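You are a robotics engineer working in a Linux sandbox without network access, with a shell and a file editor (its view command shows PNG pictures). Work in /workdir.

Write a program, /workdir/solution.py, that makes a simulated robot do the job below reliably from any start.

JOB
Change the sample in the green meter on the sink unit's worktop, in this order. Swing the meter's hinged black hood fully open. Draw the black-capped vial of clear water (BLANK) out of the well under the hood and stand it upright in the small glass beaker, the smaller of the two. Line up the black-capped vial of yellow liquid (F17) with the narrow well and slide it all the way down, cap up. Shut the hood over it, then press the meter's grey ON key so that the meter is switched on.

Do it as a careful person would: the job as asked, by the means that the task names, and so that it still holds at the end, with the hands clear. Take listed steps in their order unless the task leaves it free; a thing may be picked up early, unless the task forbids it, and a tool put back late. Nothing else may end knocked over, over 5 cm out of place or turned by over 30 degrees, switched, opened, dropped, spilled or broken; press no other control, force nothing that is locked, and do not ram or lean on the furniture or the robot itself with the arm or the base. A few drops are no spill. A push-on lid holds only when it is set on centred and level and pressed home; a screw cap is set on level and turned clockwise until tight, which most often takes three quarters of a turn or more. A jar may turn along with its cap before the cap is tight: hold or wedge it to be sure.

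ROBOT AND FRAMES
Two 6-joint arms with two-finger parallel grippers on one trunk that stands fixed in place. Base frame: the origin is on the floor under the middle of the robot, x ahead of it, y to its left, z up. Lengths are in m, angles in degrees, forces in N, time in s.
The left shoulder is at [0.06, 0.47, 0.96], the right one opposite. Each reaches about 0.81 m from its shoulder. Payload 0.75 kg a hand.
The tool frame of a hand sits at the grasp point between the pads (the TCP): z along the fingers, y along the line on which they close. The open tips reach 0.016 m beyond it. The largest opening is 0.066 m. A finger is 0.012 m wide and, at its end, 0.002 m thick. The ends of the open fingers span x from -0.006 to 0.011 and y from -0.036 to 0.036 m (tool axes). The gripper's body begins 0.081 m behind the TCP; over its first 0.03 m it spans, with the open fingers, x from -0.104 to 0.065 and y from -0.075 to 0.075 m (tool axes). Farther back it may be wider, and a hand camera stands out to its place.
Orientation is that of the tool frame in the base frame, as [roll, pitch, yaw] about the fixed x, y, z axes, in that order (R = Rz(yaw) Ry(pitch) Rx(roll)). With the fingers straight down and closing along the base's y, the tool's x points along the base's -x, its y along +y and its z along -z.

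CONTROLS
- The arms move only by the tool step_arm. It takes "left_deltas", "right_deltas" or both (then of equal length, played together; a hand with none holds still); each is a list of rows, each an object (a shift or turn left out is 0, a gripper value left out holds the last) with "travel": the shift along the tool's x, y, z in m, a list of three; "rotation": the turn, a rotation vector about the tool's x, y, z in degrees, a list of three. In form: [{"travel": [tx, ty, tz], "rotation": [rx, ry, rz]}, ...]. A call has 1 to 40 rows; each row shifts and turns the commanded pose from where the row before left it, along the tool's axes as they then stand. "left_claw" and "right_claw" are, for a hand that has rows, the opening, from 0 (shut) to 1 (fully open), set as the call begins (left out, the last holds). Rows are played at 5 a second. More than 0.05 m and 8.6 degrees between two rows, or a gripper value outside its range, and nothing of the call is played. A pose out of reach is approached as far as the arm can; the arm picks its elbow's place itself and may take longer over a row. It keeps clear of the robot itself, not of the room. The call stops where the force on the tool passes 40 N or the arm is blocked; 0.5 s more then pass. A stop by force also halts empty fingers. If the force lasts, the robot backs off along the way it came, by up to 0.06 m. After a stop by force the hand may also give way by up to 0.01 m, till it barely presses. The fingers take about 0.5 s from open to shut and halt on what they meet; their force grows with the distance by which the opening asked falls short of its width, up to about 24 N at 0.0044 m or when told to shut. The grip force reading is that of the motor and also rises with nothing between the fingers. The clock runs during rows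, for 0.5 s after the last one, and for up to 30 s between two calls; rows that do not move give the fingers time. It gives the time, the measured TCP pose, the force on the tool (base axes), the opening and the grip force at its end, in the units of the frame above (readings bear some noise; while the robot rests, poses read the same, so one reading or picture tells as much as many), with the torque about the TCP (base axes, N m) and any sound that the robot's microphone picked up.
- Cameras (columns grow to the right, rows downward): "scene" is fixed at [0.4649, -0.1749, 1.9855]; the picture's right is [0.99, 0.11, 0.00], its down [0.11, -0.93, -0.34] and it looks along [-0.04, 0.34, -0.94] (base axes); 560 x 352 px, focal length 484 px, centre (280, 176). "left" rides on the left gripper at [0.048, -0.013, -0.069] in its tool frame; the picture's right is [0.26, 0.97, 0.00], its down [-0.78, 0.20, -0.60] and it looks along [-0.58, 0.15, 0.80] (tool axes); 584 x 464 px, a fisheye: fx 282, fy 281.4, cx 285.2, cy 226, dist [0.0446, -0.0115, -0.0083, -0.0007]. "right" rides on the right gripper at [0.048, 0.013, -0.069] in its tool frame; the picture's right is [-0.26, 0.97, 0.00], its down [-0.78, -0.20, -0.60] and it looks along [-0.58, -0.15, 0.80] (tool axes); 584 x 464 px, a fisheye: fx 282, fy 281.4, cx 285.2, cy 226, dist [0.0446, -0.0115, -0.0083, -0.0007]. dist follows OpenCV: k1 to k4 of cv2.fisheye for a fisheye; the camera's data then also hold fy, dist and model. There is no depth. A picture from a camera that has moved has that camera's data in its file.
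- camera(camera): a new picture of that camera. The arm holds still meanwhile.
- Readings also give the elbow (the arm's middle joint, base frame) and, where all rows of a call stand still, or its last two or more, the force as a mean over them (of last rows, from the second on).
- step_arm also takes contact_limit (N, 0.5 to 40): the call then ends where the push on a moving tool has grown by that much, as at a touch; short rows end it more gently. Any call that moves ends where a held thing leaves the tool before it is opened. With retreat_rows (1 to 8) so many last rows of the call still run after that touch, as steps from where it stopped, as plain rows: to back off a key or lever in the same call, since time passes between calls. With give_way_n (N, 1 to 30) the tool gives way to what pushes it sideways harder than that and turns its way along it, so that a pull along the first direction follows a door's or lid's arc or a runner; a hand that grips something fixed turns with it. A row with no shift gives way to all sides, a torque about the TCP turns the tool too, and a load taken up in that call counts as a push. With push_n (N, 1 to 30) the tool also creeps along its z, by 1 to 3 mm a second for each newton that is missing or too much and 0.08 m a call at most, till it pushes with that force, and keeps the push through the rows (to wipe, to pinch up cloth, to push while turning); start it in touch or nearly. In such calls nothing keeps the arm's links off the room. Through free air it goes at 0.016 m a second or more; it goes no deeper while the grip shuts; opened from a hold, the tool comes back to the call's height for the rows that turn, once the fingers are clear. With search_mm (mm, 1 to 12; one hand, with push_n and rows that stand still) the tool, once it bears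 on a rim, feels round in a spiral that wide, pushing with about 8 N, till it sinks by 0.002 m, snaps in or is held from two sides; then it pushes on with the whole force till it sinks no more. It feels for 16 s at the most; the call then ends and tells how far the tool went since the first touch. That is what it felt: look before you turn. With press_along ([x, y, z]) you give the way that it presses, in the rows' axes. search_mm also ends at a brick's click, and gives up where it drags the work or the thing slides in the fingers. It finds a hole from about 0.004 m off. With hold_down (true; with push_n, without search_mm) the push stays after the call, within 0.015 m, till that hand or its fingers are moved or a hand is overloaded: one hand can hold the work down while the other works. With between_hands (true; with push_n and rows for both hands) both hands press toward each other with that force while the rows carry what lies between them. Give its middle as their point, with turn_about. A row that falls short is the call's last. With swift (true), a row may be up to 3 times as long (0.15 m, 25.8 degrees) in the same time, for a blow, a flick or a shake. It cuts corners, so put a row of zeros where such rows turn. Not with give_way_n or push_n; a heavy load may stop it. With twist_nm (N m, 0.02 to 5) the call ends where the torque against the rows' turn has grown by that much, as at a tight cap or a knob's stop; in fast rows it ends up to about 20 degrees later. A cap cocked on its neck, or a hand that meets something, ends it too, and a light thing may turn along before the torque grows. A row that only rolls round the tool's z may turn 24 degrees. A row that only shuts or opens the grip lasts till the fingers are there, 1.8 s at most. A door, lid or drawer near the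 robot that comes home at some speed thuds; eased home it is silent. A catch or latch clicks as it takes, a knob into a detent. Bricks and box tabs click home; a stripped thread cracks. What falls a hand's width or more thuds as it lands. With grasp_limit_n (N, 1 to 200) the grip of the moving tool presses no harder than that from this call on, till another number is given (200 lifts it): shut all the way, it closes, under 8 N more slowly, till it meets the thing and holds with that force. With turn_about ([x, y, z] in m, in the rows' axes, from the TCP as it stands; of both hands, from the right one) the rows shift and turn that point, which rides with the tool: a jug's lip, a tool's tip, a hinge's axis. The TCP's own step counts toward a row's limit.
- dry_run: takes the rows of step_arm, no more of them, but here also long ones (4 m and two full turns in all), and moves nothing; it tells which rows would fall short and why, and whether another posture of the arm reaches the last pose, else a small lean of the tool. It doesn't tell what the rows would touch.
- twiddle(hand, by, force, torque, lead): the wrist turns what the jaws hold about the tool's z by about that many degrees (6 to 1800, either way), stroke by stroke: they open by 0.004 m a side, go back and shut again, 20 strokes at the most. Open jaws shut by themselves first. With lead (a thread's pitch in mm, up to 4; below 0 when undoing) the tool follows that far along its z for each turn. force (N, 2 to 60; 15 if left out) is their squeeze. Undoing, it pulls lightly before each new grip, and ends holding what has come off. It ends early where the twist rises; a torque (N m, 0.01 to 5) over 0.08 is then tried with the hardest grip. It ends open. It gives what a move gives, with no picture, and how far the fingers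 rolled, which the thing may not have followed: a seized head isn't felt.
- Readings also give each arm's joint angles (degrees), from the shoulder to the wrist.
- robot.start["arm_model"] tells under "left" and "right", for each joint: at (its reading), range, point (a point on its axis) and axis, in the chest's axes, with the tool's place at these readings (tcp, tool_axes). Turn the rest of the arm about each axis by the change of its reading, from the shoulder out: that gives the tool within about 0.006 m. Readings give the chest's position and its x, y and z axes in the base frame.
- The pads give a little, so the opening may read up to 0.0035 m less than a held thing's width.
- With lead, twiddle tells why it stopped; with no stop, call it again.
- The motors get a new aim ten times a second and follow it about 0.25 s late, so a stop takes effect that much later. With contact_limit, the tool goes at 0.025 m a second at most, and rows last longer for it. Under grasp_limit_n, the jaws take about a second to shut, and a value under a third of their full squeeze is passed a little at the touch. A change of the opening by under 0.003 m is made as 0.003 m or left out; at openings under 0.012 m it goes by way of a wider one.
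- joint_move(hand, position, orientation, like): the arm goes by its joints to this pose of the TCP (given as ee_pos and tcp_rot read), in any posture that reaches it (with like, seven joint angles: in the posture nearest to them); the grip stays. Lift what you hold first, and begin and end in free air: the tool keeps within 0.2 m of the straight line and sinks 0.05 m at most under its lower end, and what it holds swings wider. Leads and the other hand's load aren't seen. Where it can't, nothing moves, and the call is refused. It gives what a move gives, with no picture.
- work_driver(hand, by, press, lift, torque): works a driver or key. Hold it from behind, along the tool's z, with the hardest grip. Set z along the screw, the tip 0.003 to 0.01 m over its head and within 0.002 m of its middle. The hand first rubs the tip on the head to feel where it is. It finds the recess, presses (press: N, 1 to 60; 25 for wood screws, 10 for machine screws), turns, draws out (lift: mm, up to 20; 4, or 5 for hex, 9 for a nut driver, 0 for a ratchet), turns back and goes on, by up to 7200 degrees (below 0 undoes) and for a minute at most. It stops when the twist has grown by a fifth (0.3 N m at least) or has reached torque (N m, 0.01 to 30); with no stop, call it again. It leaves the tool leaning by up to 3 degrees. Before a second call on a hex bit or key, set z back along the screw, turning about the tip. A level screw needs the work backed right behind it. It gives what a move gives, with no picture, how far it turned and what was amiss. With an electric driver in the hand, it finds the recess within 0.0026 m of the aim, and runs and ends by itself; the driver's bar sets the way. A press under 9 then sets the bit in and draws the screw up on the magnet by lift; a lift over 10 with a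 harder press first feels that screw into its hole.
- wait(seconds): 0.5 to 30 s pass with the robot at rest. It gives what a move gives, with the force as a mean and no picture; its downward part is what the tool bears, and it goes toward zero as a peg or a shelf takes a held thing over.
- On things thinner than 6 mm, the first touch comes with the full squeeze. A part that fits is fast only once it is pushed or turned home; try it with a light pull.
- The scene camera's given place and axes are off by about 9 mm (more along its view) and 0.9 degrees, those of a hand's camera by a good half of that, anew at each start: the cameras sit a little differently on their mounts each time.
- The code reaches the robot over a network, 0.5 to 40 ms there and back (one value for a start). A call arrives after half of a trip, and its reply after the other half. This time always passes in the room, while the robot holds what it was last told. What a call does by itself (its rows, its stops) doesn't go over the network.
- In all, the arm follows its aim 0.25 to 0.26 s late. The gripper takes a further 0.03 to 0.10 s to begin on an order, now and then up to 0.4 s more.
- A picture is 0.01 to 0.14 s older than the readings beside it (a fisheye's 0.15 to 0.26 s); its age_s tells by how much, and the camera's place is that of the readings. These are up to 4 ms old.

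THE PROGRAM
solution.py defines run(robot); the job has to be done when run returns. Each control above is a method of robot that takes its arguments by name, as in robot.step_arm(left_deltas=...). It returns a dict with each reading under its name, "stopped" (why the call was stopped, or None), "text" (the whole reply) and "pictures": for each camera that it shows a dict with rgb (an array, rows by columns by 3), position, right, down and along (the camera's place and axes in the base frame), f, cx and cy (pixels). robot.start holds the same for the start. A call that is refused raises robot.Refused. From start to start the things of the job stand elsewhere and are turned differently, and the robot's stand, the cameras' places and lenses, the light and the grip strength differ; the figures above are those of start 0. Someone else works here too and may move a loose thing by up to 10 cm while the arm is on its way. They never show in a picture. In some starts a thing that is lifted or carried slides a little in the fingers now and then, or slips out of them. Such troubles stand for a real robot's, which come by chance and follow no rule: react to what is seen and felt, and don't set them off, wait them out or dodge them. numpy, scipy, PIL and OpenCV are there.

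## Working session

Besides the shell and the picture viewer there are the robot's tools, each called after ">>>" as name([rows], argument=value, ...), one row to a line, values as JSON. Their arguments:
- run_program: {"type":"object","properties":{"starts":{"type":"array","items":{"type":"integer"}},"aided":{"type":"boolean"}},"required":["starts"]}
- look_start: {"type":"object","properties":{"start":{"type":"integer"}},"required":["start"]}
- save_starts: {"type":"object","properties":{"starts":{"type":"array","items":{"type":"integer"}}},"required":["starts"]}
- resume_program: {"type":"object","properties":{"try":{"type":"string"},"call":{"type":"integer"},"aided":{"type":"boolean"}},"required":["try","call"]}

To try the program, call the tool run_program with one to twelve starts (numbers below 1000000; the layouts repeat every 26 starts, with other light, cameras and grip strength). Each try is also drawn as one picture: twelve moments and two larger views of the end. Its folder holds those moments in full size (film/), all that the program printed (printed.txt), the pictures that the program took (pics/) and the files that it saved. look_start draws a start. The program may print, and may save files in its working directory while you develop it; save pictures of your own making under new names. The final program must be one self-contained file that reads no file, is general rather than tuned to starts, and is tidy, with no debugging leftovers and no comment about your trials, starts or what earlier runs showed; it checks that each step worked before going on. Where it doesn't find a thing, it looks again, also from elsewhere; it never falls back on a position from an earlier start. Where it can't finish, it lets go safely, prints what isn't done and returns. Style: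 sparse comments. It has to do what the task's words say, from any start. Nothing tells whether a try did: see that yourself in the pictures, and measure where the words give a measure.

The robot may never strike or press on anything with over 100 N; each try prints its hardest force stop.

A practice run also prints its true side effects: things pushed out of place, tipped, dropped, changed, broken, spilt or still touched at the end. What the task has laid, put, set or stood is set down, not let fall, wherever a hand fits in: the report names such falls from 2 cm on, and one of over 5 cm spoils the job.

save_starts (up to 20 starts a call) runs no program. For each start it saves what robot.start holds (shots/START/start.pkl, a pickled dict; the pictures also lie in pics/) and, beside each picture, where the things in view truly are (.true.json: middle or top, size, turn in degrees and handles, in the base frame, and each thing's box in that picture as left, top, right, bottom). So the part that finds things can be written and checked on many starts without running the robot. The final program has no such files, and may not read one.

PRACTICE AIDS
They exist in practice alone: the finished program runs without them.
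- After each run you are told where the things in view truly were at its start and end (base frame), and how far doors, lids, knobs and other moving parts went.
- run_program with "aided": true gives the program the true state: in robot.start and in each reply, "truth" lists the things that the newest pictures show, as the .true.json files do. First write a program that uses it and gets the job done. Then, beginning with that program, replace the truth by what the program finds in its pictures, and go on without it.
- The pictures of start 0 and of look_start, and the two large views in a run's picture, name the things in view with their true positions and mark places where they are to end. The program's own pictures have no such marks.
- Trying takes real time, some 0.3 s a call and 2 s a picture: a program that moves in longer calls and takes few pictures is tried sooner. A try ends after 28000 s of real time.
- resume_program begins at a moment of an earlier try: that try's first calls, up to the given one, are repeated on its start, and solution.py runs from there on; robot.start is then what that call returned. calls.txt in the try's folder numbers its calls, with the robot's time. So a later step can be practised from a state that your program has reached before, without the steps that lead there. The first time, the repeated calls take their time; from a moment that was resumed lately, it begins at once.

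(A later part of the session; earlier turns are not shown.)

```bash
cd /workdir && cat src/c_model2.py src/d_arm.py
```

```text
class PlanView:
    """A picture laid out on level planes, in cells of a millimetre."""
    CELL, BORDER = 0.001, 32

    def __init__(self, pic, zone):
        self.pic = pic
        pad = self.CELL * self.BORDER
        self.grid = np.stack(np.meshgrid(*[np.arange(low - pad, high + pad, self.CELL) for low, high in zone],
                                         indexing='ij'), -1)

    def layer(self, z, image):
        """The image on the plane at z; not a number where it cannot be seen."""
        pixels = self.pic.pixels(np.dstack([self.grid, np.full(self.grid.shape[:2], z)]))
        return np.where(sample(self.pic.hidden, pixels) == 0, sample(image, pixels), np.nan)

    def round_about(self, layer, radius, count=32):
        """For each direction, the layer as it is `radius` away from every cell."""
        size = tuple(np.array(layer.shape[::-1]) - 2 * self.BORDER)
        for x, y, _ in ring(radius / self.CELL, n=count) + self.BORDER:
            yield cv2.warpAffine(layer, np.float32([[1, 0, -y], [0, 1, -x]]), size)

    def peaks(self, score, least, z):
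        score = cv2.GaussianBlur(score, (0, 0), 0.6)
        best = (score == cv2.dilate(score, np.ones((21, 21), np.uint8))) & (score > least)
        cells = sorted(np.argwhere(best), key=lambda cell: -score[tuple(cell)])[:5]
        return [frame(np.r_[self.grid[tuple(cell + self.BORDER)], z]) for cell in cells]


def zone_about(place, radius):
    return [(place[0] - radius, place[0] + radius), (place[1] - radius, place[1] + radius)]


def spot_rims(pic, zone, floor):
    """Likely poses of the small beaker, best first."""
    view = PlanView(pic, zone)
    layer = view.layer(floor + RIM_HEIGHT, pic.grey)
    rings = [view.round_about(layer, RIM_RADIUS + d) for d in (-0.0035, 0, 0.0035)]
    score = np.mean([np.nan_to_num(np.clip((np.minimum(inner, outer) - line) / (0.06 * (outer + 30)), -0.3, 1))
                     for inner, line, outer in zip(*rings)], 0)
    return view.peaks(score, 0.2, floor)


def spot_caps(pic, zone, floor):
    """Likely poses of black-capped vials that stand upright, best first."""
    view = PlanView(pic, zone)
    layers = [view.layer(floor + z, pic.grey) for z in (CAP_LOW, CAP_HIGH)]
    rings = [view.round_about(layer, CAP_RADIUS + d, 16) for d in (-0.004, 0.004) for layer in layers]
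    steps = [(np.fmax(c, d) - np.fmax(a, b)) / (np.fmax(c, d) + 10) for a, b, c, d in zip(*rings)]
    return view.peaks(np.mean(np.nan_to_num(np.tanh(np.array(steps) / 0.4)), 0), 0.55, floor)


def about_cap(pose, twist):
    """A pose shifted along the thing's own axes and turned about its cap's middle."""
    middle = (CAP_LOW + CAP_HIGH) / 2 * UP
    return pose @ nudge(frame(middle), np.asarray(twist)) @ frame(-middle)


def fit_thing(pic, parts, pose, spread, reaches):
    view = inverse(pic.pose)
    fit = Fit(pic, parts, lambda x: [view @ about_cap(pose, x)] * len(parts), np.add(spread, 1e-6), reaches)
    return about_cap(pose, fit.x), fit


def yellowness(pic, vial):
    """How yellow a vial's lower half looks, or None where the picture cannot tell."""
    pixels = pic.pixels(apply(vial, box((-0.004, 0.004), (-0.004, 0.004), np.arange(0.01, 0.036, 0.005))))
    seen = sample(np.maximum(pic.hidden, pic.mask(CAP.solid, vial)), pixels) == 0
    if seen.sum() >= 4:
        return float(np.median((sample(pic.yellow, pixels) / (sample(pic.grey, pixels) + 20))[seen]))


def meter_frames(view, hood):
    return [view] * len(BODY) + [view @ hood_frame(hood)] * len(HOOD)


def meter_outline(pic, view, hood):
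    """Outline points in the camera's frame, with normals that point to the darker side."""
    parts, frames = BODY + HOOD, meter_frames(view, hood)
    shapes = list(outlines(pic, parts, frames, np.zeros_like(pic.hidden), 5))
    return (np.vstack([apply(T, shape[0]) for T, shape in zip(frames, shapes)]),
            np.vstack([part.sign * shape[2] for part, shape in zip(parts, shapes)]))


def spot_meter(pic, floor, hood):
    """The meter's likely pose, tried out round every yellow patch that may be its READ key."""
    patches = ((pic.yellow > 0.3 * pic.grey + 8) & (pic.hidden == 0)).astype(np.uint8)
    count, labels, stats, middles = cv2.connectedComponentsWithStats(patches)
    best, most = None, 0.12
    for k in range(1, count):
        key = pic.on_plane(middles[k], floor + READ_KEY[2])
        if stats[k, cv2.CC_STAT_AREA] < 12 or np.linalg.norm(key[:2]) > 1.0:
            continue
        spread = pic.on_plane(np.argwhere(labels == k)[:, ::-1], key[2]).std(0)
        if not 0.005 < np.linalg.norm(spread) < 0.014:
            continue
        for yaw in np.radians(np.arange(0, 360, 4)):
            meter = frame(key - turn(yaw * UP) @ READ_KEY, turn(yaw * UP))
            points, normals = meter_outline(pic, inverse(pic.pose) @ meter, hood)
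            score = contrast(pic, pic.project(points), normals, 3)
            if score > most:
                best, most = meter, score
    return best


def spot_hood(pic, meter):
    angles, scores = np.arange(0, HOOD_OPEN + 0.01, np.radians(2.5)), []
    for angle in angles:
        shapes = list(outlines(pic, HOOD, [inverse(pic.pose) @ meter @ hood_frame(angle)] * 2, pic.hidden, 5))
        _, pixels, normals = (np.vstack(column) for column in zip(*shapes))
        scores.append(contrast(pic, pixels, -normals, 4) * np.sqrt(len(pixels)) if len(pixels) else 0)
    return angles[np.argmax(scores)]


# ---------------------------------------------------------------- arms

JOINTS = [0, 1, 3, 4, 5, 6]
WRIST = 0.2
REACH = 0.578
SAG = np.radians([0, 0.38, 0, 0, -0.1, 0])
SAG_PER_LEVER = np.radians([0, 3.1, 1.1, 0, 0, 0])
SLACK = np.radians([0.14, -0.06, 0.42, 0.14, 0.22, 0.12])
SLACK_PER_LEVER = np.radians([0, 2.06, 0, 0, 0, 0])
SAG_DRIFT = np.radians([0.1, 0.18, 0.25, 0.15, 0.15, 0.15])
AIM_NOISE = np.array([0.0006] * 3 + [0.0024] * 3)


class Arm:
    """Moves a hand to true poses, making up for its joints' offsets and for their friction."""

    def __init__(self, robot, name, belief):
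        self.robot, self.name, self.belief = robot, name, belief
        start = robot.start
        model = start['arm_model'][name]
        chest = frame(start['chest position'], np.transpose(start['chest axes']))
        self.home = np.radians(model['at'])[JOINTS]
        self.limits = np.radians(model['range'])[JOINTS]
        self.points = apply(chest, np.array(model['point'])[JOINTS])
        self.axes = unit(np.array(model['axis'])[JOINTS]) @ chest[:3, :3].T
        self.tool = chest @ frame(model['tcp'], Rotation.from_matrix(np.transpose(model['tool_axes'])).as_matrix())
        self.shoulder = self.points[1]
        self.q = self.home
        self.read(start)
        self.command = self.q
        self.mount = self.given_mount = inverse(self.reading) @ Picture(start['pictures'][name]).given
        self.calibrated = self.oriented = self.synced = False
        # A moving joint trails its command by sag + slack * direction; both are learnt on the way.
        self.play = np.r_[SAG, SLACK]
        self.play_spread = np.diag(np.r_[SAG_DRIFT, 0.4 * SAG_DRIFT] ** 2)

    def chain(self, q):
        """The tool's pose and the joints' places and axes."""
        T, places, ways = np.eye(4), [], []
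        for axis, point, angle in zip(self.axes, self.points, q - self.home):
            places.append(apply(T, point))
            ways.append(T[:3, :3] @ axis)
            axes = turn(axis * angle)
            T = T @ frame(point - axes @ point, axes)
        return T @ self.tool, np.array(places), np.array(ways)

    def forward(self, q):
        T, places, ways = self.chain(q)
        return T, np.c_[np.cross(ways, T[:3, 3] - places), ways].T

    def solids(self):
        T, places, _ = self.chain(self.q + self.belief.errors(self.name)[0])
        joint = box(*[(-0.04, 0.04)] * 3)
        return [np.vstack([joint + a, joint + b]) for a, b in zip(places[1:], places[2:])] + [
            apply(T, solid) for solid in hand_solids(self.opening) + PALM]

    def cloud(self, opening):
        """Points all over the hand, in the tool's frame."""
        camera = apply(self.given_mount, box((-0.021, 0.021), (-0.021, 0.021), (-0.025, 0)))
        return edge_points(hand_solids(opening) + PALM + [camera])

    def backward(self, goal, q):
        for _ in range(40):
            T, jacobian = self.forward(q)
            step = np.linalg.solve(jacobian.T @ jacobian + 1e-5 * np.eye(6), jacobian.T @ gap(goal, T))
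            q = q + step / max(1, np.abs(step).max() / 0.4)
            if np.abs(step).max() < 1e-4:
                break
        return q

    def read(self, reply):
        axes = Rotation.from_euler('xyz', reply[self.name + '_tcp_rot'], degrees=True).as_matrix()
        self.reading = frame(reply[self.name + '_ee_pos'], axes)
        self.opening = reply[self.name + '_opening']
        self.q = self.backward(self.reading, np.radians(reply[self.name + '_joint angles'])[JOINTS])

    @property
    def pose(self):
        offsets, rest = self.belief.errors(self.name)
        return nudge(self.forward(self.q + offsets)[0], rest)

    def joints_for(self, goal, near):
        offsets, rest = self.belief.errors(self.name)
        return self.backward(nudge(goal, -rest), near + offsets) - offsets

    def strain(self, goal):
        """How awkward a pose is for the arm: 0 at ease, infinite beyond its reach."""
        if np.linalg.norm(apply(goal, [0, 0, -WRIST]) - self.shoulder) > REACH + 0.015:
            return np.inf
        waist = np.radians(self.heading(goal[:3, 3])) * self.axes[0, 2]
        q = self.joints_for(goal, np.r_[waist, np.radians([0, 80, 0, 70, 0])])
        offsets, rest = self.belief.errors(self.name)
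        stretch = np.linalg.norm(apply(self.forward(q)[0], [0, 0, -WRIST]) - self.shoulder)
        if (np.abs(gap(nudge(self.forward(q + offsets)[0], rest), goal)).max() > 0.001 or stretch > REACH
                or q[4] < np.radians(12) or np.any(np.abs(q - self.limits.mean(1)) > np.ptp(self.limits, axis=1) / 2 - 0.05)):
            return np.inf
        return (max(stretch - REACH + 0.035, 0) / 0.025) ** 2 + (max(0.5 - q[4], 0) / 0.2) ** 2

    def heading(self, place):
        return np.degrees(np.arctan2(*(place - self.shoulder)[1::-1]))

    def lag(self, q, way):
        lever = self.forward(q)[1][2]
        return self.play[:6] + SAG_PER_LEVER * lever + (self.play[6:] + SLACK_PER_LEVER * np.abs(lever)) * way

    def learn(self, way):
        spill = np.linalg.pinv(self.forward(self.q)[1], 0.02) * AIM_NOISE
        noise = spill @ spill.T + np.diag(np.where(way == 0, 1.0, 1e-7))
        H = np.c_[np.eye(6), np.diag(way)]
        gain = self.play_spread @ H.T @ np.linalg.inv(H @ self.play_spread @ H.T + noise)
        self.play += gain @ np.clip(self.command - self.q - self.lag(self.q, way), -0.015, 0.015)
        self.play_spread -= gain @ H @ self.play_spread

    def play_rows(self, commands, **options):
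        """Sends joint commands as rows; gives why the arm stopped, if it did."""
        last, rows = self.forward(self.command)[0], []
        for q in commands:
            goal = self.forward(q)[0]
            twist = gap(goal, last)
            count = int(max(np.linalg.norm(twist[:3]) / 0.045, np.linalg.norm(twist[3:]) / 0.14)) + 1
            for _ in range(count):
                travel, rotation = twist.reshape(2, 3) @ last[:3, :3] / count
                rows.append({'travel': travel.tolist(), 'rotation': np.degrees(rotation).tolist()})
                last = nudge(last, twist / count)
        for first in range(0, len(rows), 40):
            reply = self.robot.step_arm(**{self.name + '_deltas': rows[first:first + 40]}, **options)
            self.read(reply)
            if reply['stopped']:
                self.command, self.synced = self.q, False
                return reply['stopped']
        self.command = commands[-1]

    def follow(self, goals, free=True, **options):
        """Takes the hand through true poses; `free` says that it touches nothing on the way."""
        before, q, way, commands = self.pose, self.q, np.zeros(6), []
        for goal in goals:
            target = self.joints_for(goal, q)
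            driven = np.abs(target - q) > np.radians(0.04)
            way = np.where(driven, np.sign(target - q), way)
            if not commands:
                commands.append(q + self.lag(q, way))
            q = np.where(driven, target, q)
            commands.append(q + self.lag(q, way))
        stopped = self.play_rows(commands + [commands[-1]] * 2, **options)
        self.account(before, stopped)
        if free and not stopped:
            self.learn(way)
        return stopped

    def account(self, before, stopped=None):
        twist = gap(self.pose, before)
        distance = np.linalg.norm(twist[:3]) + 0.1 * np.linalg.norm(twist[3:])
        self.belief.moved(self.name, distance)
        self.play_spread[:6, :6] += np.diag(SAG_DRIFT ** 2) * (8 if stopped else min(0.04 + distance / 0.2, 1))

    def swing(self, goal):
        """A move by the joints through free air, after which the commanded pose is known exactly."""
        before, q = self.pose, self.joints_for(goal, self.q)
        aim = self.forward(q)[0]
        self.read(self.robot.joint_move(
            hand=self.name, position=aim[:3, 3].tolist(), like=np.insert(np.degrees(q), 2, 0).tolist(),
            orientation=Rotation.from_matrix(aim[:3, :3]).as_euler('xyz', degrees=True).tolist()))
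        self.command, self.synced = q, True
        self.account(before)

    def line(self, goal, speed=0.12, start=None):
        start = self.pose if start is None else start
        twist = gap(goal, start)
        count = int(max(np.linalg.norm(twist[:3]), 0.2 * np.linalg.norm(twist[3:])) * 5 / speed) + 2
        shares = np.arange(1, count + 1) / count
        return [nudge(start, twist * (0.5 * s + 0.5 * np.sin(s * np.pi / 2))) for s in shares]

    def go(self, goal, speed=0.12, within=None):
        stopped = self.follow(self.line(goal, speed))
        for _ in range(5 if within else 0):
            miss = np.abs(gap(goal, self.pose))
            if stopped or max(np.hypot(*miss[:2]), 0.6 * miss[2], 0.06 * miss[3:].max()) < within:
                break
            stopped = self.follow([goal])
        return stopped

    def grip(self, width, force=200, rows=4):
        self.read(self.robot.step_arm(**{self.name + '_deltas': [{'travel': [0, 0, 0]}] * rows,
                                         self.name + '_claw': min(width / 0.066, 1.0)}, grasp_limit_n=force))
        return self.opening

    def look(self):
        pic = Picture(self.robot.camera(camera=self.name)['pictures'][self.name])
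        self.q = self.backward(pic.given @ inverse(self.given_mount), self.q)
        pic.pose = self.pose @ self.mount
        if self.calibrated:
            for solid in hand_solids(self.opening):
                pic.hide(solid, self.pose)
        return pic


class Belief:
    """Kalman filter over the meter's pose (x, y, z, yaw) and the errors of both arms and the scene camera."""
    AT = {'left': 4, 'right': 16, 'scene': 28}
    REST = np.array([0.0015] * 3 + [0.005] * 3)

    def __init__(self):
        arm = np.r_[[0.045] * 6, self.REST]
        self.x = np.zeros(34)
        self.spread = np.diag(np.r_[0.05, 0.05, 0.004, 0.1, arm, arm, [0.012] * 3, [0.016] * 3] ** 2)
        self.x[2] = WORKTOP
        self.hood, self.placed = 0.0, False

    @property
    def meter(self):
        return frame(self.x[:3], turn(self.x[3] * UP))

    def errors(self, name):
        return self.x[self.AT[name]:][:6], self.x[self.AT[name] + 6:][:6]

    def moved(self, name, distance):
        rest = self.AT[name] + 6 + np.arange(6)
        fade = np.ones(len(self.x))
        fade[rest] = np.exp(-distance / 0.4)
        self.x *= fade
        self.spread *= np.outer(fade, fade)
        self.spread[rest, rest] += (1 - fade[rest] ** 2) * self.REST ** 2

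    def loosen(self, shift, yaw):
        self.spread[[0, 1, 3], [0, 1, 3]] += np.square([shift, shift, yaw])

    def replace_meter(self, meter):
        self.x[[0, 1, 3]] = *meter[:2, 3], np.arctan2(meter[1, 0], meter[0, 0])
        self.spread[[0, 1, 3]] = self.spread[:, [0, 1, 3]] = 0
        self.loosen(0.04, 0.1)

    def jacobian(self, name, place, joints=None):
        """How a twist of the hand (or scene camera) against the meter follows from the state."""
        H = np.zeros((6, len(self.x)))
        H[:3, :3] = -np.eye(3)
        H[:, 3] = -np.r_[np.cross(UP, place - self.x[:3]), UP]
        block = np.eye(6) if joints is None else np.c_[joints, np.eye(6)]
        H[:, self.AT[name]:self.AT[name] + block.shape[1]] = block
        return H

    def update(self, H, twist, told):
        seen = H @ self.spread @ H.T
        link = self.spread @ H.T
        self.x += link @ np.linalg.solve(seen, twist)
        self.spread -= link @ np.linalg.solve(np.eye(6) + told @ seen, told) @ link.T
        self.spread = (self.spread + self.spread.T) / 2
```

```bash
cd /workdir && cat src/e_bench.py
```

```text
# ---------------------------------------------------------------- what stands where

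WORK_ZONE = [(0.22, 0.72), (-0.5, 0.5)]
STANDING = (0.008, 0.008, 0.002, 0, 0, 0)
HANGING = (0.001, 0.0005, 0.004, 0.015, 0.04, 0)


    """Something is not as the plan needs it."""


class Thing:
    """Its place is one of: worktop, well, beaker, hand, lost."""

    def __init__(self, name, parts, place):
        self.name, self.parts, self.place = name, parts, place
        self.pose = self.in_hand = self.seated = self.tilt = None

    @property
    def foot(self):
        return self.pose[:3, 3]


class Bench:
    """Keeps track of the things, and moves the hands about between them."""

    def __init__(self, robot):
        self.robot = robot
        self.belief = Belief()
        self.arms = [Arm(robot, name, self.belief) for name in ARMS]
        self.active = None
        self.beaker = Thing('the small beaker', [RIM], 'lost')
        self.blank = Thing('the BLANK vial', [CAP], 'well')
        self.sample = Thing('the F17 vial', [CAP, LIQUID], 'lost')
        self.vials = [self.blank, self.sample]
        self.clutter = None

    def at(self, point):
        return apply(self.belief.meter, point)

    @property
    def floor(self):
        return self.belief.x[2]

    def vial_in(self, place):
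        return next((vial for vial in self.vials if vial.place == place), None)

    def pose_of(self, thing):
        return frame(self.at(WELL)) if thing.place == 'well' else thing.pose

    # ------------------------------------------------------------ keeping clear

    def clearance(self, points, skip=()):
        gaps = [points[:, 2].min() - self.floor + 0.01]
        if self.belief.placed:
            gaps.append(box_distance(points, self.belief.meter, CASE.solid))
            gaps += [box_distance(points, self.belief.meter @ hood_frame(self.belief.hood), part.solid) for part in HOOD]
        if self.beaker not in skip and self.beaker.pose is not None:
            gaps.append(tube_distance(points, self.beaker.pose, RIM_RADIUS + 0.003, BEAKER_FLOOR + CAP_HIGH))
        for vial in self.vials:
            if vial not in skip and vial.place in ('well', 'worktop'):
                gaps.append(tube_distance(points, self.pose_of(vial), CAP_RADIUS, CAP_HIGH))
        return min(gaps)

    def load(self, arm):
        """Points all over the hand and what it holds."""
        vial = self.vial_in('hand') if arm is self.active else None
        return np.vstack([arm.cloud(arm.opening)] + ([apply(vial.in_hand, VIAL)] if vial else []))

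    def way(self, arm, goal, speed):
        """The shortest of a few ways to a pose that keeps clear of the things."""
        cloud, start = self.load(arm), arm.pose
        wanted = min(0.02, *[0.8 * self.clearance(apply(T, cloud)) for T in (start, goal)])
        middle = nudge(start, gap(goal, start) / 2)
        inward = unit((arm.shoulder - middle[:3, 3]) * [1, 1, 0])
        detours = [[shifted(T, up * UP + back * inward) for T in stops]
                   for up, back in ((0.02, 0), (0.03, 0.02), (0, 0.05), (0.05, 0.06), (0.09, 0.05), (0.1, 0.12))
                   for stops in ([middle], [start, goal])]
        best, most = None, -np.inf
        for detour in [[]] + detours:
            if most < wanted and all(np.isfinite(arm.strain(T)) for T in detour):
                path = [T for a, b in zip([start] + detour, detour + [goal]) for T in arm.line(b, speed, a)]
                room = min(self.clearance(apply(T, cloud)) for T in path)
                if room > most:
                    best, most = path, room
        return best

    def travel(self, arm, goal, speed=0.15):
        for _ in range(3):
            stopped = arm.follow(self.way(arm, goal, speed))
            self.check_grip()
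            if not stopped:
                return
            speed /= 2
        raise Again

    def check_grip(self):
        vial = self.vial_in('hand')
        if vial:
            vial.pose = self.active.pose @ vial.in_hand
            if self.active.opening < 0.015:
                vial.place = 'lost'
                raise Again

    def park(self, arm):
        goal = hand_pose(arm.shoulder + [0.3, 0, 0.19], 0, 45)
        if not arm.synced and arm.pose[2, 3] > self.floor + 0.2 and not self.vial_in('hand'):
            with contextlib.suppress(self.robot.Refused):
                arm.swing(goal)
        if np.abs(gap(goal, arm.pose)).max() > 0.08:
            self.travel(arm, goal, 0.2)

    def use(self, arm):
        """Clears the other arm away and makes sure that this one knows its camera and the meter."""
        if arm is not self.active:
            for other in self.arms:
                self.park(other)
            self.active = arm
        if not arm.calibrated:
            self.calibrate(arm)
        if self.belief.placed and not arm.oriented:
            self.view_meter(arm, -0.03, 0.17)
            self.view_meter(arm, 0.02, 0.12)
            arm.oriented = True

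    def calibrate(self, arm):
        rest, best = arm.pose, 0
        for by in ([0, 0, 0], [0, -0.25, 0], [0, 0, 0.4], [0, 0.3, -0.4], [0, -0.25, -0.6]):
            arm.go(nudge(rest, np.r_[0, 0, 0, by]))
            mount, fit = fit_mount(arm.look(), arm.given_mount, arm.opening)
            if fit.share > best and fit.count > 70:
                arm.mount, best = mount, fit.share
            if best > 0.95:
                break
        if best < 0.7:
            raise Trouble('the %s camera does not show the fingers' % arm.name)
        arm.calibrated = True

    # ------------------------------------------------------------ taking pictures

    def scene(self):
        pic = Picture(self.robot.camera(camera='scene')['pictures']['scene'])
        pic.pose = nudge(pic.given, self.belief.errors('scene')[0])
        for arm in self.arms:
            for solid in arm.solids():
                pic.hide(solid, np.eye(4), 1)
        return pic

    def look(self, arm):
        """A picture from the hand; a held vial is measured in it and then masked out."""
        pic, vial = arm.look(), self.vial_in('hand')
        if vial:
            self.check_grip()
            self.measure_held(pic, arm, vial)
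            pic.hide(VIAL, vial.pose)
        return pic

    def measure_held(self, pic, arm, vial):
        """Starts from the last sure measurement, so that doubtful ones do not add up."""
        seated, best = arm.pose @ vial.seated, None
        for swing, slide in itertools.product((0, 0.12, -0.12), (0, -0.004, 0.004, -0.008)):
            guess = about_cap(seated, [0, 0, slide, 0, swing, 0])
            pose, fit = fit_thing(pic, vial.parts, guess, HANGING, (9, 5, 3, 2))
            if best is None or fit.count > 1.15 * best[1].count + 3:
                best = pose, fit
            if best[1].share > 0.7:
                break
        pose, fit = best
        if fit.share > 0.4 and fit.count >= 12:
            vial.pose, vial.in_hand = pose, inverse(arm.pose) @ pose
            if fit.hits[0] > 0.85 * fit.sought[0] or np.linalg.norm(gap(pose, seated)[:3]) > 0.002:
                vial.seated = vial.in_hand

    def vantage(self, arm, pose, target):
        """A pose near the given one from which a held vial does not hide the target."""
        if not self.vial_in('hand'):
            return pose
        pic, cloud, best, most = self.look(arm), self.load(arm), pose, 0
        ahead = unit(pose[:3, 2] * [1, 1, 0])
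        room = min(0.015, 0.8 * self.clearance(apply(pose, cloud)))
        for back, side in itertools.product((0, 0.02, 0.04), np.arange(-0.1, 0.11, 0.02)):
            T = shifted(pose, side * np.cross(UP, ahead) - back * ahead)
            pic.pose = T @ arm.mount
            merit = pic.shows(target + ring(RIM_RADIUS)).mean() - 4 * np.hypot(back, side)
            if merit > most and np.isfinite(arm.strain(T)) and self.clearance(apply(T, cloud)) > room:
                best, most = T, merit
        return best

    def view(self, arm, target, height, swivel=0):
        """A picture from about `height` over the target."""
        heading = arm.heading(target) + swivel
        ahead = turn(np.radians(heading) * UP)[:, 0]
        cloud, best, least = self.load(arm), None, np.inf
        for back, rise, tilt in itertools.product(np.arange(0, 0.36, 0.04), (0, 0.03, 0.06), (15, 25, 35, 45)):
            goal = hand_pose(target + (height + rise) * UP - back * ahead, heading, tilt)
            sight = apply(inverse(goal @ arm.mount), target)
            cost = ((np.arctan2(sight[1], sight[2]) + 0.4) / 0.12) ** 2 + 12 * back + 20 * rise + abs(tilt - 22) / 20
            if cost < least and self.clearance(apply(goal, cloud)) > 0.025:
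                cost += 2 * arm.strain(goal)
                if cost < least:
                    best, least = goal, cost
        if best is None:
            raise Again
        self.travel(arm, self.vantage(arm, best, target))
        return self.look(arm)

    # ------------------------------------------------------------ the meter

    def track(self, pic, arm=None, hood_spread=0.01):
        """Refines the belief from the meter's outline in a picture; tells whether it was there."""
        belief = self.belief
        if arm:
            T, mount = arm.pose, arm.mount
            H = belief.jacobian(arm.name, T[:3, 3], arm.forward(arm.q + belief.errors(arm.name)[0])[1])
        else:
            T, mount = pic.pose, np.eye(4)
            H = belief.jacobian('scene', T[:3, 3])
        spread = np.diag(np.r_[np.zeros(6), hood_spread ** 2])
        spread[:6, :6] = H @ belief.spread @ H.T

        def place(x):
            return meter_frames(inverse(nudge(T, x) @ mount) @ belief.meter, belief.hood + x[6])
        fit = Fit(pic, BODY + HOOD, place, spread, (9, 5, 3, 2))
        if fit.share < 0.6 and np.sqrt(np.trace(spread[:3, :3])) > 0.004:
            points, normals = meter_outline(pic, place(np.zeros(7))[0], belief.hood)
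            swings = Rotation.from_rotvec(box(*[np.arange(-0.22, 0.22, 0.01)] * 2, [0])).as_matrix()
            swing = swings[np.argmax(contrast(pic, pic.project(points @ swings), normals, 3))]
            start = np.r_[gap(pic.pose @ frame(axes=swing) @ inverse(mount), T), 0]
            fit = Fit(pic, BODY + HOOD, place, spread, (14, 9, 5, 3, 2, 2), start)
        surprise = fit.x[:6] @ np.linalg.solve(spread[:6, :6] + np.diag(AIM_NOISE ** 2), fit.x[:6])
        if fit.count < 35 or fit.share < 0.45 or surprise > 60:
            return False
        told = fit.told[:6, :6] - np.outer(fit.told[:6, 6], fit.told[6, :6]) / (fit.told[6, 6] + hood_spread ** -2)
        belief.update(H, fit.x[:6], told)
        belief.hood += fit.x[6] * (hood_spread > 0.02)
        pic.pose = arm.pose @ mount if arm else nudge(pic.given, belief.errors('scene')[0])
        return True

    def see_meter(self, pic, arm=None, hood_spread=0.01):
        """Tracks the meter where it was, near there, or wherever the picture shows it."""
        belief = self.belief
        before = belief.x.copy(), belief.spread.copy()
        if belief.placed:
            for _ in range(2):
                if self.track(pic, arm, hood_spread):
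                    return True
                belief.loosen(0.015, 0.08)
        meter = spot_meter(pic, self.floor, belief.hood)
        if meter is not None:
            belief.replace_meter(meter)
            if self.track(pic, arm, hood_spread):
                belief.placed = True
                return True
        belief.x, belief.spread = before
        return False

    def view_meter(self, arm, x=0.02, height=0.13, hood=False):
        """Looks at the meter from above; with `hood`, measures how far that is open."""
        for side, rise in ((0, 0), (0.04, 0.05), (-0.04, 0.05), (0, 0.1)):
            pic = self.view(arm, self.at([x, side, METER_TOP]), height + rise)
            if hood:
                self.belief.hood = spot_hood(pic, self.belief.meter)
            if self.see_meter(pic, arm, 0.05 if hood else 0.01):
                return pic
            self.see_meter(self.scene())
        raise Trouble('the meter is not to be seen')

    def display_lit(self, pic):
        pixels = pic.pixels(self.at(box(np.linspace(-0.048, -0.028, 12), np.linspace(-0.03, 0.03, 30), [0.053])))
        case = pic.pixels(self.at(box((-0.064, -0.061), np.linspace(-0.03, 0.03, 9), [METER_TOP])))
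        return np.percentile(sample(pic.grey, pixels), 90) > np.median(sample(pic.grey, case))

    def in_well(self, pic, vial):
        """Whether the vial's glass shows over the well, light against the black disc."""
        pose = frame(self.at(WELL))
        glass = pic.pixels(apply(pose, box((-0.004, 0.004), (-0.004, 0.004), np.arange(0.028, 0.056, 0.003))))
        free = sample(np.maximum(pic.hidden, pic.mask(CAP.solid, pose)), glass) == 0
        disc = np.median(sample(pic.grey, pic.pixels(self.at(ring(0.034, METER_TOP, WELL[0])))))
        if free.sum() < 4 or np.median(sample(pic.grey, glass[free])) < 1.6 * disc + 6:
            return False
        tint = np.max(sample(pic.yellow, glass[free]) / (sample(pic.grey, glass[free]) + 20))
        return (tint > 0.12) == (vial is self.sample)

    # ------------------------------------------------------------ vials and beaker

    def confirm(self, pic, thing, pose):
        """Fits a standing thing near a likely pose, and takes note of it if it is there."""
        parts = thing.parts if pic.from_hand else thing.parts[:1]
        pose, fit = fit_thing(pic, parts, pose, STANDING, (9, 5, 3, 2) if pic.from_hand else (4, 2, 2))
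        count, share = (14, 0.4) if pic.from_hand else (7, 0.3 if thing is self.beaker else 0.5)
        if fit.count < count or fit.share < share:
            return False
        tint = yellowness(pic, pose) if pic.from_hand and thing is not self.beaker else None
        if tint is not None and (tint > 0.1) != (thing is self.sample):
            return False
        thing.pose, thing.place = pose, 'worktop'
        return True

    def see(self, pic, thing, zone):
        """Searches a zone of the worktop for a thing that stands there."""
        others = [other for other in self.vials + [self.beaker]
                  if other is not thing and other.place == 'worktop']
        for pose in (spot_rims if thing is self.beaker else spot_caps)(pic, zone, self.floor):
            middle = apply(pose, [0.03 * UP])
            if (box_distance(middle, self.belief.meter, CASE.solid) > 0.008
                    and all(np.linalg.norm(other.foot - pose[:3, 3]) > 0.022 for other in others)
                    and self.confirm(pic, thing, pose)):
                return True
        return False

    def refresh(self):
        """Checks with the scene camera whether things have been moved, and where the worktop is bare."""
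        pic = self.scene()
        self.see_meter(pic)
        for thing in (self.beaker, self.sample, self.blank):
            old = thing.pose
            if thing.place == 'worktop' and pic.shows(apply(old, RIM.solid)).all():
                if self.see(pic, thing, zone_about(old[:3, 3], 0.012)):
                    thing.pose = old
                else:
                    self.see(pic, thing, zone_about(old[:3, 3], 0.13))
        steps = np.hypot(*np.gradient(np.log(cv2.GaussianBlur(pic.grey, (0, 0), 0.8) + 20)))
        layer = PlanView(pic, WORK_ZONE).layer(self.floor, steps)
        self.clutter = np.where(np.isnan(layer), True if self.clutter is None else self.clutter, layer > 0.04)
        return pic

    def sweep(self):
        """Pictures from both hands that together cover the work zone."""
        for arm in self.arms:
            side = np.sign(arm.shoulder[1])
            self.use(arm)
            for x, y in ((0.45, 0.25), (0.42, 0.05), (0.55, 0.12), (0.5, -0.08)):
                with contextlib.suppress(Again):
                    yield self.view(arm, np.array([x, side * y, self.floor + 0.05]), 0.19), arm

    def survey(self):
        for arm in self.arms:
            self.park(arm)
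        pic = self.refresh()
        if not self.belief.placed:
            if not any(self.see_meter(*shot) for shot in self.sweep()):
                raise Trouble('the meter is not to be found')
            pic = self.refresh()
        for thing in (self.sample, self.beaker):
            if not self.see(pic, thing, WORK_ZONE):
                self.search(thing)

    def search(self, thing):
        for arm in self.arms:
            self.park(arm)
        if not (self.see(self.refresh(), thing, WORK_ZONE)
                or any(self.see(pic, thing, WORK_ZONE) for pic, _ in self.sweep())):
            raise Trouble('%s is not to be found' % thing.name)

    def locate(self, arm, thing):
        """Looks for a standing thing near where it was, from one side after another."""
        last = thing.foot
        left = turn(np.radians(arm.heading(last)) * UP)[:, 1]
        for side, height in ((0, 0.12), (0.06, 0.17), (-0.06, 0.17)):
            pic = self.view(arm, last + RIM_HEIGHT * UP + side * left, height)
            self.track(pic, arm)
            if self.see(pic, thing, zone_about(last, 0.03)) or self.see(pic, thing, zone_about(last, 0.14)):
                return pic
        thing.place = 'lost'
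        raise Again

    def free_spots(self):
        """Bare places on the worktop, within the span of the things that stand on it."""
        known = np.vstack([self.at(CASE.solid)] + [thing.foot for thing in self.vials + [self.beaker]
                                                   if thing.place == 'worktop'])
        low, high = known.min(0) + [0.05, -0.04, 0], known.max(0)
        room = cv2.distanceTransform(1 - self.clutter.astype(np.uint8), cv2.DIST_L2, 3) * PlanView.CELL
        for spot in box(np.arange(low[0], high[0], 0.025), np.arange(low[1], high[1], 0.025), [self.floor]):
            cell = np.round((spot[:2] - np.min(WORK_ZONE, 1)) / PlanView.CELL).astype(int) + PlanView.BORDER
            if (room[tuple(np.clip(cell, 0, np.array(room.shape) - 1))] > 0.03
                    and self.clearance(spot + [0.03 * UP]) > 0.039):
                yield spot
```

```bash
cd /workdir && cat src/f_job.py src/z_dev.py build.sh
```

```text
# ---------------------------------------------------------------- the job

HOLD = 0.0685
CARRY = 0.085
RELAY_COST = 4
PINCH = np.array([0.004, 0.0, 0.0135])
TILTS = (30, 35, 25, 40, 45, 50, 55, 60)
SWIVELS = (0, -12, 12, -25, 25, -40, 40, -60, 60)
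MOUTHS = {'well': METER_TOP - WELL[2], 'beaker': RIM_HEIGHT - BEAKER_FLOOR, 'worktop': 0.0}


def withdrawn(pose, by):
    return shifted(pose, -by * pose[:3, 2])


def first_of(options):
    return min(options, key=lambda option: option[0], default=(np.inf, None, None))


class Job(Bench):
    # ------------------------------------------------------------ planning

    def foot(self, goal):
        """Where a vial's foot comes to stand in the well, in the beaker or on a spot."""
        place, spot = goal
        return self.at(WELL) if place == 'well' else self.beaker.foot + BEAKER_FLOOR * UP if place == 'beaker' else spot

    def stance(self, arm, tilt, foot, vial):
        """The cost and the best heading of a hand that holds a vial standing at `foot`."""
        skip = [vial] + [self.beaker] * int(np.linalg.norm(foot - self.beaker.foot) < RIM_RADIUS)
        cloud, best = arm.cloud(0.042), (np.inf, None)
        for swivel in SWIVELS:
            heading = arm.heading(foot) + swivel
            low = hand_pose(foot + HOLD * UP, heading, tilt, GRIP)
            cost = (swivel / 40) ** 2 + (max(abs(heading) - 50, 0) / 20) ** 2
            if cost < best[0]:
                cost += max(arm.strain(shifted(low, (self.floor + CARRY - foot[2]) * UP)), arm.strain(low))
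            if cost < best[0]:
                room = min(self.clearance(apply(T, cloud), skip) for T in (low, withdrawn(low, 0.05)))
                best = first_of([best, (cost + (np.inf if room < 0.005 else (max(0.02 - room, 0) / 0.008) ** 2), heading)])
        return best

    def plan(self, vial, place):
        """The arm, tilt and goal of a vial's next move: its place, or a free spot where the grip is changed."""
        grips = {(arm, tilt): (max(tilt - 30, 0) / 12) ** 2 + 0.1 * (tilt < 30) + 0.5 * (arm is not self.active)
                 for arm in self.arms for tilt in TILTS}

        def costs(foot, keys):
            return {grip: self.stance(*grip, foot, vial)[0] for grip in keys}
        if vial.place == 'hand':
            take = {(self.active, vial.tilt): 0}
            grips.update(take)
        else:
            take = {grip: cost + grips[grip] for grip, cost in costs(self.pose_of(vial)[:3, 3], grips).items()}
        leave = costs(self.foot((place, None)), grips)
        best = first_of((take[grip] + leave[grip], grip, (place, None)) for grip in take)
        if best[0] > RELAY_COST:
            firsts = sorted(take, key=take.get)[:4]
            seconds = sorted(grips, key=lambda grip: grips[grip] + leave[grip])[:3]
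            for spot in self.free_spots():
                here = costs(spot, {*firsts, *seconds})
                onward = RELAY_COST + min(grips[grip] + leave[grip] + here[grip] for grip in seconds)
                best = first_of([best] + [(take[grip] + here[grip] + onward, grip, ('worktop', spot)) for grip in firsts])
        if not np.isfinite(best[0]):
            raise Trouble('%s cannot be brought to the %s' % (vial.name, place))
        return *best[1], best[2]

    # ------------------------------------------------------------ vials

    def pick(self, arm, tilt, vial):
        heading = self.stance(arm, tilt, self.pose_of(vial)[:3, 3], vial)[1]
        if heading is None:
            raise Again

        def grasp():
            return hand_pose(self.pose_of(vial)[:3, 3] + HOLD * UP, heading, tilt, GRIP)

        def check():
            pic = arm.look()
            if not (self.track(pic, arm) if vial.place == 'well' else self.confirm(pic, vial, vial.pose)):
                self.travel(arm, withdrawn(grasp(), 0.06))
                raise Again
        arm.grip(0.042)
        self.travel(arm, withdrawn(grasp(), 0.05))
        check()
        arm.go(withdrawn(grasp(), 0.022), 0.06)
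        check()
        arm.go(grasp(), 0.04, 0.0012)
        if vial.place != 'well':
            check()
        if not 0.021 < arm.grip(0, 20) < 0.029:
            arm.grip(0.042)
            arm.go(withdrawn(grasp(), 0.05), 0.06)
            raise Again
        vial.in_hand = inverse(arm.pose) @ frame(self.pose_of(vial)[:3, 3], turn(np.radians(heading) * UP))
        vial.in_hand[1, 3] = 0
        rise = self.floor + CARRY - self.pose_of(vial)[2, 3]
        vial.place, vial.seated, vial.tilt = 'hand', vial.in_hand, tilt
        arm.follow(arm.line(shifted(arm.pose, rise * UP), 0.05), free=False)
        self.look(arm)

    def put(self, arm, vial, goal):
        place = goal[0]
        heading = self.stance(arm, vial.tilt, self.foot(goal), vial)[1]
        if heading is None:
            raise Again
        axes, mouth = turn(np.radians(heading) * UP), MOUTHS[place]

        def over(height):
            return frame(self.foot(goal) + axes @ [0.003 * (place == 'beaker'), 0, height], axes) @ inverse(vial.in_hand)

        def check():
            pic = self.look(arm)
            if place == 'well' and not self.track(pic, arm):
                self.view_meter(arm)
                raise Again
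            if (place == 'beaker' and pic.shows(apply(self.beaker.pose, RIM.solid)).mean() > 0.35
                    and not self.confirm(pic, self.beaker, self.beaker.pose)):
                self.locate(arm, self.beaker)
                raise Again

        def lower(height, speed, within):
            """Straight down; tells whether the vial's foot has got that far."""
            for more in (0, 0.004):
                arm.follow(arm.line(shifted(entry, (over(height - more)[2, 3] - entry[2, 3]) * UP), speed), free=False)
                self.look(arm)
                if vial.foot[2] - self.foot(goal)[2] - height < within:
                    return True
            return False
        if place == 'beaker':
            self.travel(arm, self.vantage(arm, over(mouth + 0.015), self.beaker.foot + RIM_HEIGHT * UP), 0.1)
            check()
        self.travel(arm, over(mouth + 0.015 if mouth else CARRY), 0.1)
        for height in (0.006, 0.004):
            check()
            arm.go(over(mouth + height), 0.04, 0.0008 if place == 'well' else 0.002)
        check()
        entry = over(mouth)
        bottom = -0.001
        if place == 'beaker':
            tips = edge_points(fingers(0.031), 0.002)
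            bottom = next((height for height in np.arange(-0.001, 0.008, 0.001) if tube_distance(
                apply(over(height), tips), self.beaker.pose, 0.03, RIM_HEIGHT, RIM_RADIUS - 0.001) > 0.001), 0.008)
        entered = not mouth or lower(mouth - 0.006, 0.02, 0.0035) and lower(bottom + 0.006, 0.04, 0.007)
        if not (entered and lower(bottom, 0.02, 0.004)):
            arm.follow(arm.line(over(mouth + 0.012), 0.04), free=False)
            raise Again
        arm.grip(0.031 if place == 'beaker' else 0.038)
        vial.place = 'lost'
        arm.go(withdrawn(shifted(arm.pose, 0.018 * UP), 0.002), 0.04)
        arm.go(withdrawn(arm.pose, 0.025), 0.06)
        self.whereabouts(arm.look(), vial)

    def whereabouts(self, pic, vial):
        """Tells whether the picture shows where a vial that has left the hand stands."""
        near_well = np.linalg.norm((vial.foot - self.at(WELL))[:2]) < 0.03
        if near_well and self.vial_in('well') is None and self.in_well(pic, vial):
            vial.place = 'well'
            return True
        if self.confirm(pic, vial, vial.pose) or self.see(pic, vial, zone_about(vial.foot, 0.15)):
            if np.linalg.norm((vial.foot - self.beaker.foot)[:2]) < RIM_RADIUS:
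                vial.place = 'beaker'
            return True
        return False

    def recover(self, vial):
        arm = self.active
        self.robot.wait(seconds=2)
        arm.go(shifted(arm.pose, 0.03 * UP))
        arm.grip(0.066)
        last = np.r_[vial.foot[:2], self.floor + 0.04]
        for swivel, height in ((0, 0.14), (30, 0.18), (-30, 0.18)):
            pic = self.view(arm, last, height, swivel)
            self.track(pic, arm)
            if self.whereabouts(pic, vial):
                return
        self.search(vial)

    def bring(self, vial, place):
        for _ in range(24):
            if vial.place == place:
                return
            with contextlib.suppress(Again):
                if vial.place == 'lost':
                    self.recover(vial)
                    continue
                if self.beaker.place == 'lost':
                    self.search(self.beaker)
                self.refresh()
                arm, tilt, goal = self.plan(vial, place)
                if vial.place == 'hand':
                    self.put(arm, vial, goal)
                    continue
                self.use(arm)
                if goal[0] == 'beaker':
                    self.locate(arm, self.beaker)
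                if vial.place == 'well':
                    self.view_meter(arm)
                else:
                    self.locate(arm, vial)
                taker, tilt, _ = self.plan(vial, place)
                if taker is arm:
                    self.pick(arm, tilt, vial)
        raise Trouble('%s does not get into the %s' % (vial.name, place))

    # ------------------------------------------------------------ hood and key

    def hood_plan(self):
        best = (np.inf, None, None)
        for arm, swivel, shut, wide in itertools.product(self.arms, (0, -8, 8, -16, 16), (50, 40), range(45, 75, 5)):
            cost = (swivel / 8) ** 2 + (50 - shut) / 20 + ((wide - 48) / 14) ** 2 + 0.5 * (arm is not self.active)
            for angle in (HOOD_OPEN, 0, HOOD_OPEN / 2):
                if cost < best[0]:
                    cost += arm.strain(self.tab_pose(angle, swivel, shut, wide)) / 2
            best = first_of([best, (cost, arm, (swivel, shut, wide))])
        if best[1] is None:
            raise Trouble('the hood is out of reach')
        return best[1:]

    def tab_pose(self, angle, swivel, shut, wide):
        tilt = shut + (wide - shut) * angle / HOOD_OPEN
        return hand_pose(self.at(apply(hood_frame(angle), TAB)), np.degrees(self.belief.x[3]) + swivel, tilt, PINCH)

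    def lead_hood(self, arm, end, grasp):
        """Pinches the hood's tab from its sides and leads it round the hinge."""
        start = self.belief.hood
        away = self.belief.meter[:3, :3] @ unit(np.array([-1, 0, 0.7 + 0.4 * start]))
        arm.grip(0.05)
        for distance, speed in ((0.04, 0.15), (0.012, 0.05)):
            self.travel(arm, shifted(self.tab_pose(start, *grasp), distance * away), speed)
            if not self.track(arm.look(), arm):
                raise Again
        arm.go(self.tab_pose(start, *grasp), 0.04, 0.001)
        if arm.grip(0, 6, 3) > 0.03:
            path = [self.tab_pose(angle, *grasp) for angle in np.linspace(start, end, 4 + int(16 * abs(end - start)))]
            arm.follow(path[1:-2])
            arm.follow(arm.line(path[-1], 0.01), free=False)
            self.belief.hood = np.clip(end, 0, HOOD_OPEN)
        arm.grip(0.05)
        arm.go(withdrawn(shifted(arm.pose, 0.015 * UP), 0.003), 0.05)
        arm.go(withdrawn(arm.pose, 0.02))
        self.belief.loosen(0.003, 0.02)

    def swing_hood(self, goal):
        for attempt in range(7):
            with contextlib.suppress(Again):
                self.use(self.hood_plan()[0])
                self.view_meter(self.active, hood=True)
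                if abs(self.belief.hood - goal) < np.radians(2 + 0.3 * attempt):
                    return
                arm, grasp = self.hood_plan()
                if arm is self.active:
                    self.lead_hood(arm, goal + np.radians(2.5 + 0.5 * attempt) * (1 if goal else -1), grasp)
        raise Trouble('the hood does not follow')

    def press_key(self, arm, tilt, depth):
        def over_key(height):
            return hand_pose(self.at(ON_KEY) + height * UP, arm.heading(self.at(ON_KEY)), tilt, TIP)
        arm.grip(0, 8)
        for height, speed in ((0.04, 0.15), (0.015, 0.06)):
            self.travel(arm, over_key(height), speed)
            if not self.track(arm.look(), arm):
                raise Again
        arm.go(over_key(0.007), 0.05, 0.0015)
        arm.follow(arm.line(over_key(-depth), 0.02), free=False)
        arm.follow(arm.line(over_key(0.03), 0.08), free=False)

    def switch_on(self):
        for attempt in range(6):
            key = self.at(ON_KEY) + 0.04 * UP
            cost, arm, tilt = first_of(
                (arm.strain(hand_pose(key, arm.heading(key), tilt, TIP)) + tilt / 20 + (arm is not self.active), arm, tilt)
                for arm in self.arms for tilt in (10, 20, 30, 40, 50))
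            if not np.isfinite(cost):
                raise Trouble('the ON key is out of reach')
            with contextlib.suppress(Again):
                self.use(arm)
                if self.display_lit(self.view_meter(arm, -0.03, 0.12)):
                    return
                self.press_key(arm, tilt, 0.004 + 0.0007 * attempt)
        raise Trouble('the display stays dark')

    def finish(self):
        for arm in self.arms:
            self.park(arm)


def run(robot):
    job = Job(robot)
    steps = [('find the things', job.survey),
             ('open the hood', lambda: job.swing_hood(HOOD_OPEN)),
             ('stand the BLANK vial in the beaker', lambda: job.bring(job.blank, 'beaker')),
             ('slide the F17 vial into the well', lambda: job.bring(job.sample, 'well')),
             ('shut the hood', lambda: job.swing_hood(0.0)),
             ('switch the meter on', job.switch_on)]
    for k, (_, step) in enumerate(steps):
        try:
            step()
        except (Trouble, Again, robot.Refused) as trouble:
            print('Stopped: %s. Not done: %s.' % (trouble, ', '.join(name for name, _ in steps[k:])))
            break
    job.finish()


# ---- development hooks
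import pickle as _pk, functools as _ft, traceback as _tb, time as _time
np.set_printoptions(precision=2, suppress=True, linewidth=200)
_U = np.array([1000] * 3 + [57.3] * 3)
_N = open('notes.txt', 'w'); _LOG = []; _S = dict(job=None, depth=0, T={}, call=0)
def note(*a): print('  ' * _S['depth'] + ' '.join(map(str, a)), file=_N, flush=True)
def _fmt(x):
    if isinstance(x, (Arm, Thing)): return x.name
    if isinstance(x, Picture): return 'pic%s' % getattr(x, 'n', '?')
    if isinstance(x, np.ndarray): return str(np.round((x[:3, 3] if x.shape == (4, 4) else x) * 1000, 1))
    if isinstance(x, float): return '%.4g' % x
    if isinstance(x, (tuple, list)): return '(' + ', '.join(map(_fmt, x)) + ')'
    return str(x)
def _trace(cls, name, after=None, quiet=False):
    f = getattr(cls, name, None)
    if f is None: return
    @_ft.wraps(f)
    def g(self, *a, **k):
        if not quiet: note('>', name, _fmt(a), k or '', '#%d' % _S['call'])
        _S['depth'] += 1
        try: r = f(self, *a, **k)
        except Exception as e:
            note('!!', name, repr(e)); raise
        finally: _S['depth'] -= 1
        if after: after(self, a, r)
        return r
    setattr(cls, name, g)
def _keep(pic, arm):
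    j = _S['job']; pic.n = len(_LOG); h = j.vial_in('hand')
    _LOG.append(dict(pic=pic, call=_S['call'], arm=arm and arm.name, tool=arm and arm.pose, mount=arm and arm.mount, opening=arm and arm.opening, q=arm and arm.q, meter=j.belief.meter, hood=j.belief.hood,
                     held=h and h.name, in_hand=h and h.in_hand.copy(), beaker=j.beaker.pose, truth=_S.get('last'), dots=[]))
    note('pic', pic.n, arm and arm.name)
_F0 = Fit.__init__
def _finit(self, pic, *a, **k):
    _F0(self, pic, *a, **k)
    if hasattr(pic, 'n'): _LOG[pic.n]['dots'].append(np.vstack([f[1] for f in self.found]))
    note('fit', _fmt(pic), self.hits, self.sought, '%.2f' % self.share, *(['sur %.0f' % (self.x[:6] @ np.linalg.solve(a[2][:6, :6] + np.diag(AIM_NOISE ** 2), self.x[:6]))] if len(self.x) == 7 else []), 'x', self.x * 1000, 'err', self.error * 1000)
Fit.__init__ = _finit
def _tracked(j, a, r):
    B = j.belief; arm = a[1] if len(a) > 1 else None
    if hasattr(a[0], 'n') and r: _LOG[a[0].n].update(meter=B.meter, hood=B.hood, tool=arm and arm.pose, tracked=True)
    note('track', r, 'meter', B.x[:4] * [1000, 1000, 1000, 57.3], 'hood %.1f' % np.degrees(B.hood), *(('dq', np.degrees(B.errors(arm.name)[0]), 'rest', B.errors(arm.name)[1] * _U) if arm else ()))
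_trace(Arm, 'look', lambda s, a, r: _keep(r, s), True); _trace(Job, 'scene', lambda s, a, r: _keep(r, None), True)
_trace(Arm, 'follow', lambda s, a, r: note('mv', s.name[0], len(a[0]), _fmt(a[0][-1]), 'miss', gap(s.pose, a[0][-1]) * _U, 'F', _S['r'][s.name + '_contact_force'], 'op', s.opening, r or ''), True)
_trace(Arm, 'grip', lambda s, a, r: note('grip', a, r, _S['r'][s.name + '_grip_force']), True)
_trace(Job, 'track', _tracked, True)
def _where(x):
    if x.place == 'hand': return 'in_hand %s %.1f' % (np.round(apply(inverse(x.in_hand), GRIP) * 1000, 1), np.degrees(np.arctan2(-x.in_hand[0, 2], -x.in_hand[2, 2])))
    return '%s %s' % (x.place, _fmt(x.pose))
for _n in ('see', 'confirm', 'plan', 'hood_plan', 'see_meter', 'display_lit', 'in_well', 'whereabouts', 'see_lying', 'lying_plan'):
    _trace(Job, _n, lambda s, a, r, n=_n: note(n, '->', _fmt(r), *[x.name[4:] + ' ' + _where(x) for x in a if isinstance(x, Thing)]), True)
_trace(Job, 'look', lambda s, a, r: s.vial_in('hand') and note(_where(s.vial_in('hand'))), True)
for _n in ('survey', 'calibrate', 'view_meter', 'locate', 'swing_hood', 'lead_hood', 'switch_on', 'press_key', 'pick', 'put', 'bring', 'recover', 'search', 'pick_lying', 'finish', 'refresh', 'lay'):
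    _trace(Job, _n)
_LEARN = []
_L0 = Arm.learn
def _learn(s, way):
    _LEARN.append((s.name, s.q.copy(), s.command.copy(), way.copy(), s.forward(s.q)[1][2].copy(), s.lag(s.q, way), bool(_S['job'].vial_in('hand')))); _L0(s, way)
Arm.learn = _learn
_J0 = Job.__init__
def _jinit(self, robot): _S['job'] = self; _J0(self, robot)
Job.__init__ = _jinit
class _Spy:
    def __init__(s, r): s.r = r; s.start = r.start; s.Refused = r.Refused; s.rec = []
    def __getattr__(s, n):
        def f(**k):
            r = getattr(s.r, n)(**k); _S['call'] += 1
            s.rec.append((n, k, {a: b for a, b in r.items() if a != 'pictures'}))
            if 'left_ee_pos' in r: _S['r'] = r
            extra = [l for l in r['text'].split('\n') if l and not l.startswith(('t:', 'left', 'right', 'chest'))]
            if n != 'camera' and extra: note('TEXT', extra)
            if n == 'camera':
                _S['last'] = r.get('truth')
                if r.get('truth'): note('true', [(t['name'].split()[-1], t.get('centre'), t.get('now', t.get('tilt'))) for t in r['truth'] if t['name'] in ('meter hood', 'small beaker', 'sample vial', 'turbidity meter')])
            return r
        return f
_run = run
def run(robot):
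    spy = _Spy(robot); t0 = _time.process_time()
    try: _run(spy)
    finally:
        note('cpu', _time.process_time() - t0)
        for l in _LOG:
            p = l.pop('pic'); l.update(pose=p.pose, given=p.given, focal=p.focal, centre=p.centre, dist=p.dist, hidden=np.packbits(p.hidden > 0))
        _pk.dump(_LEARN, open('learn.pkl', 'wb')); _pk.dump(_LOG, open('log.pkl', 'wb')); _pk.dump(spy.rec, open('rec.pkl', 'wb'))
#!/bin/sh
cd /workdir/src && cat [a-w]_*.py > ../solution.py; [ "$1" = final ] || cat z_dev.py >> ../solution.py; python -m py_compile ../solution.py
```

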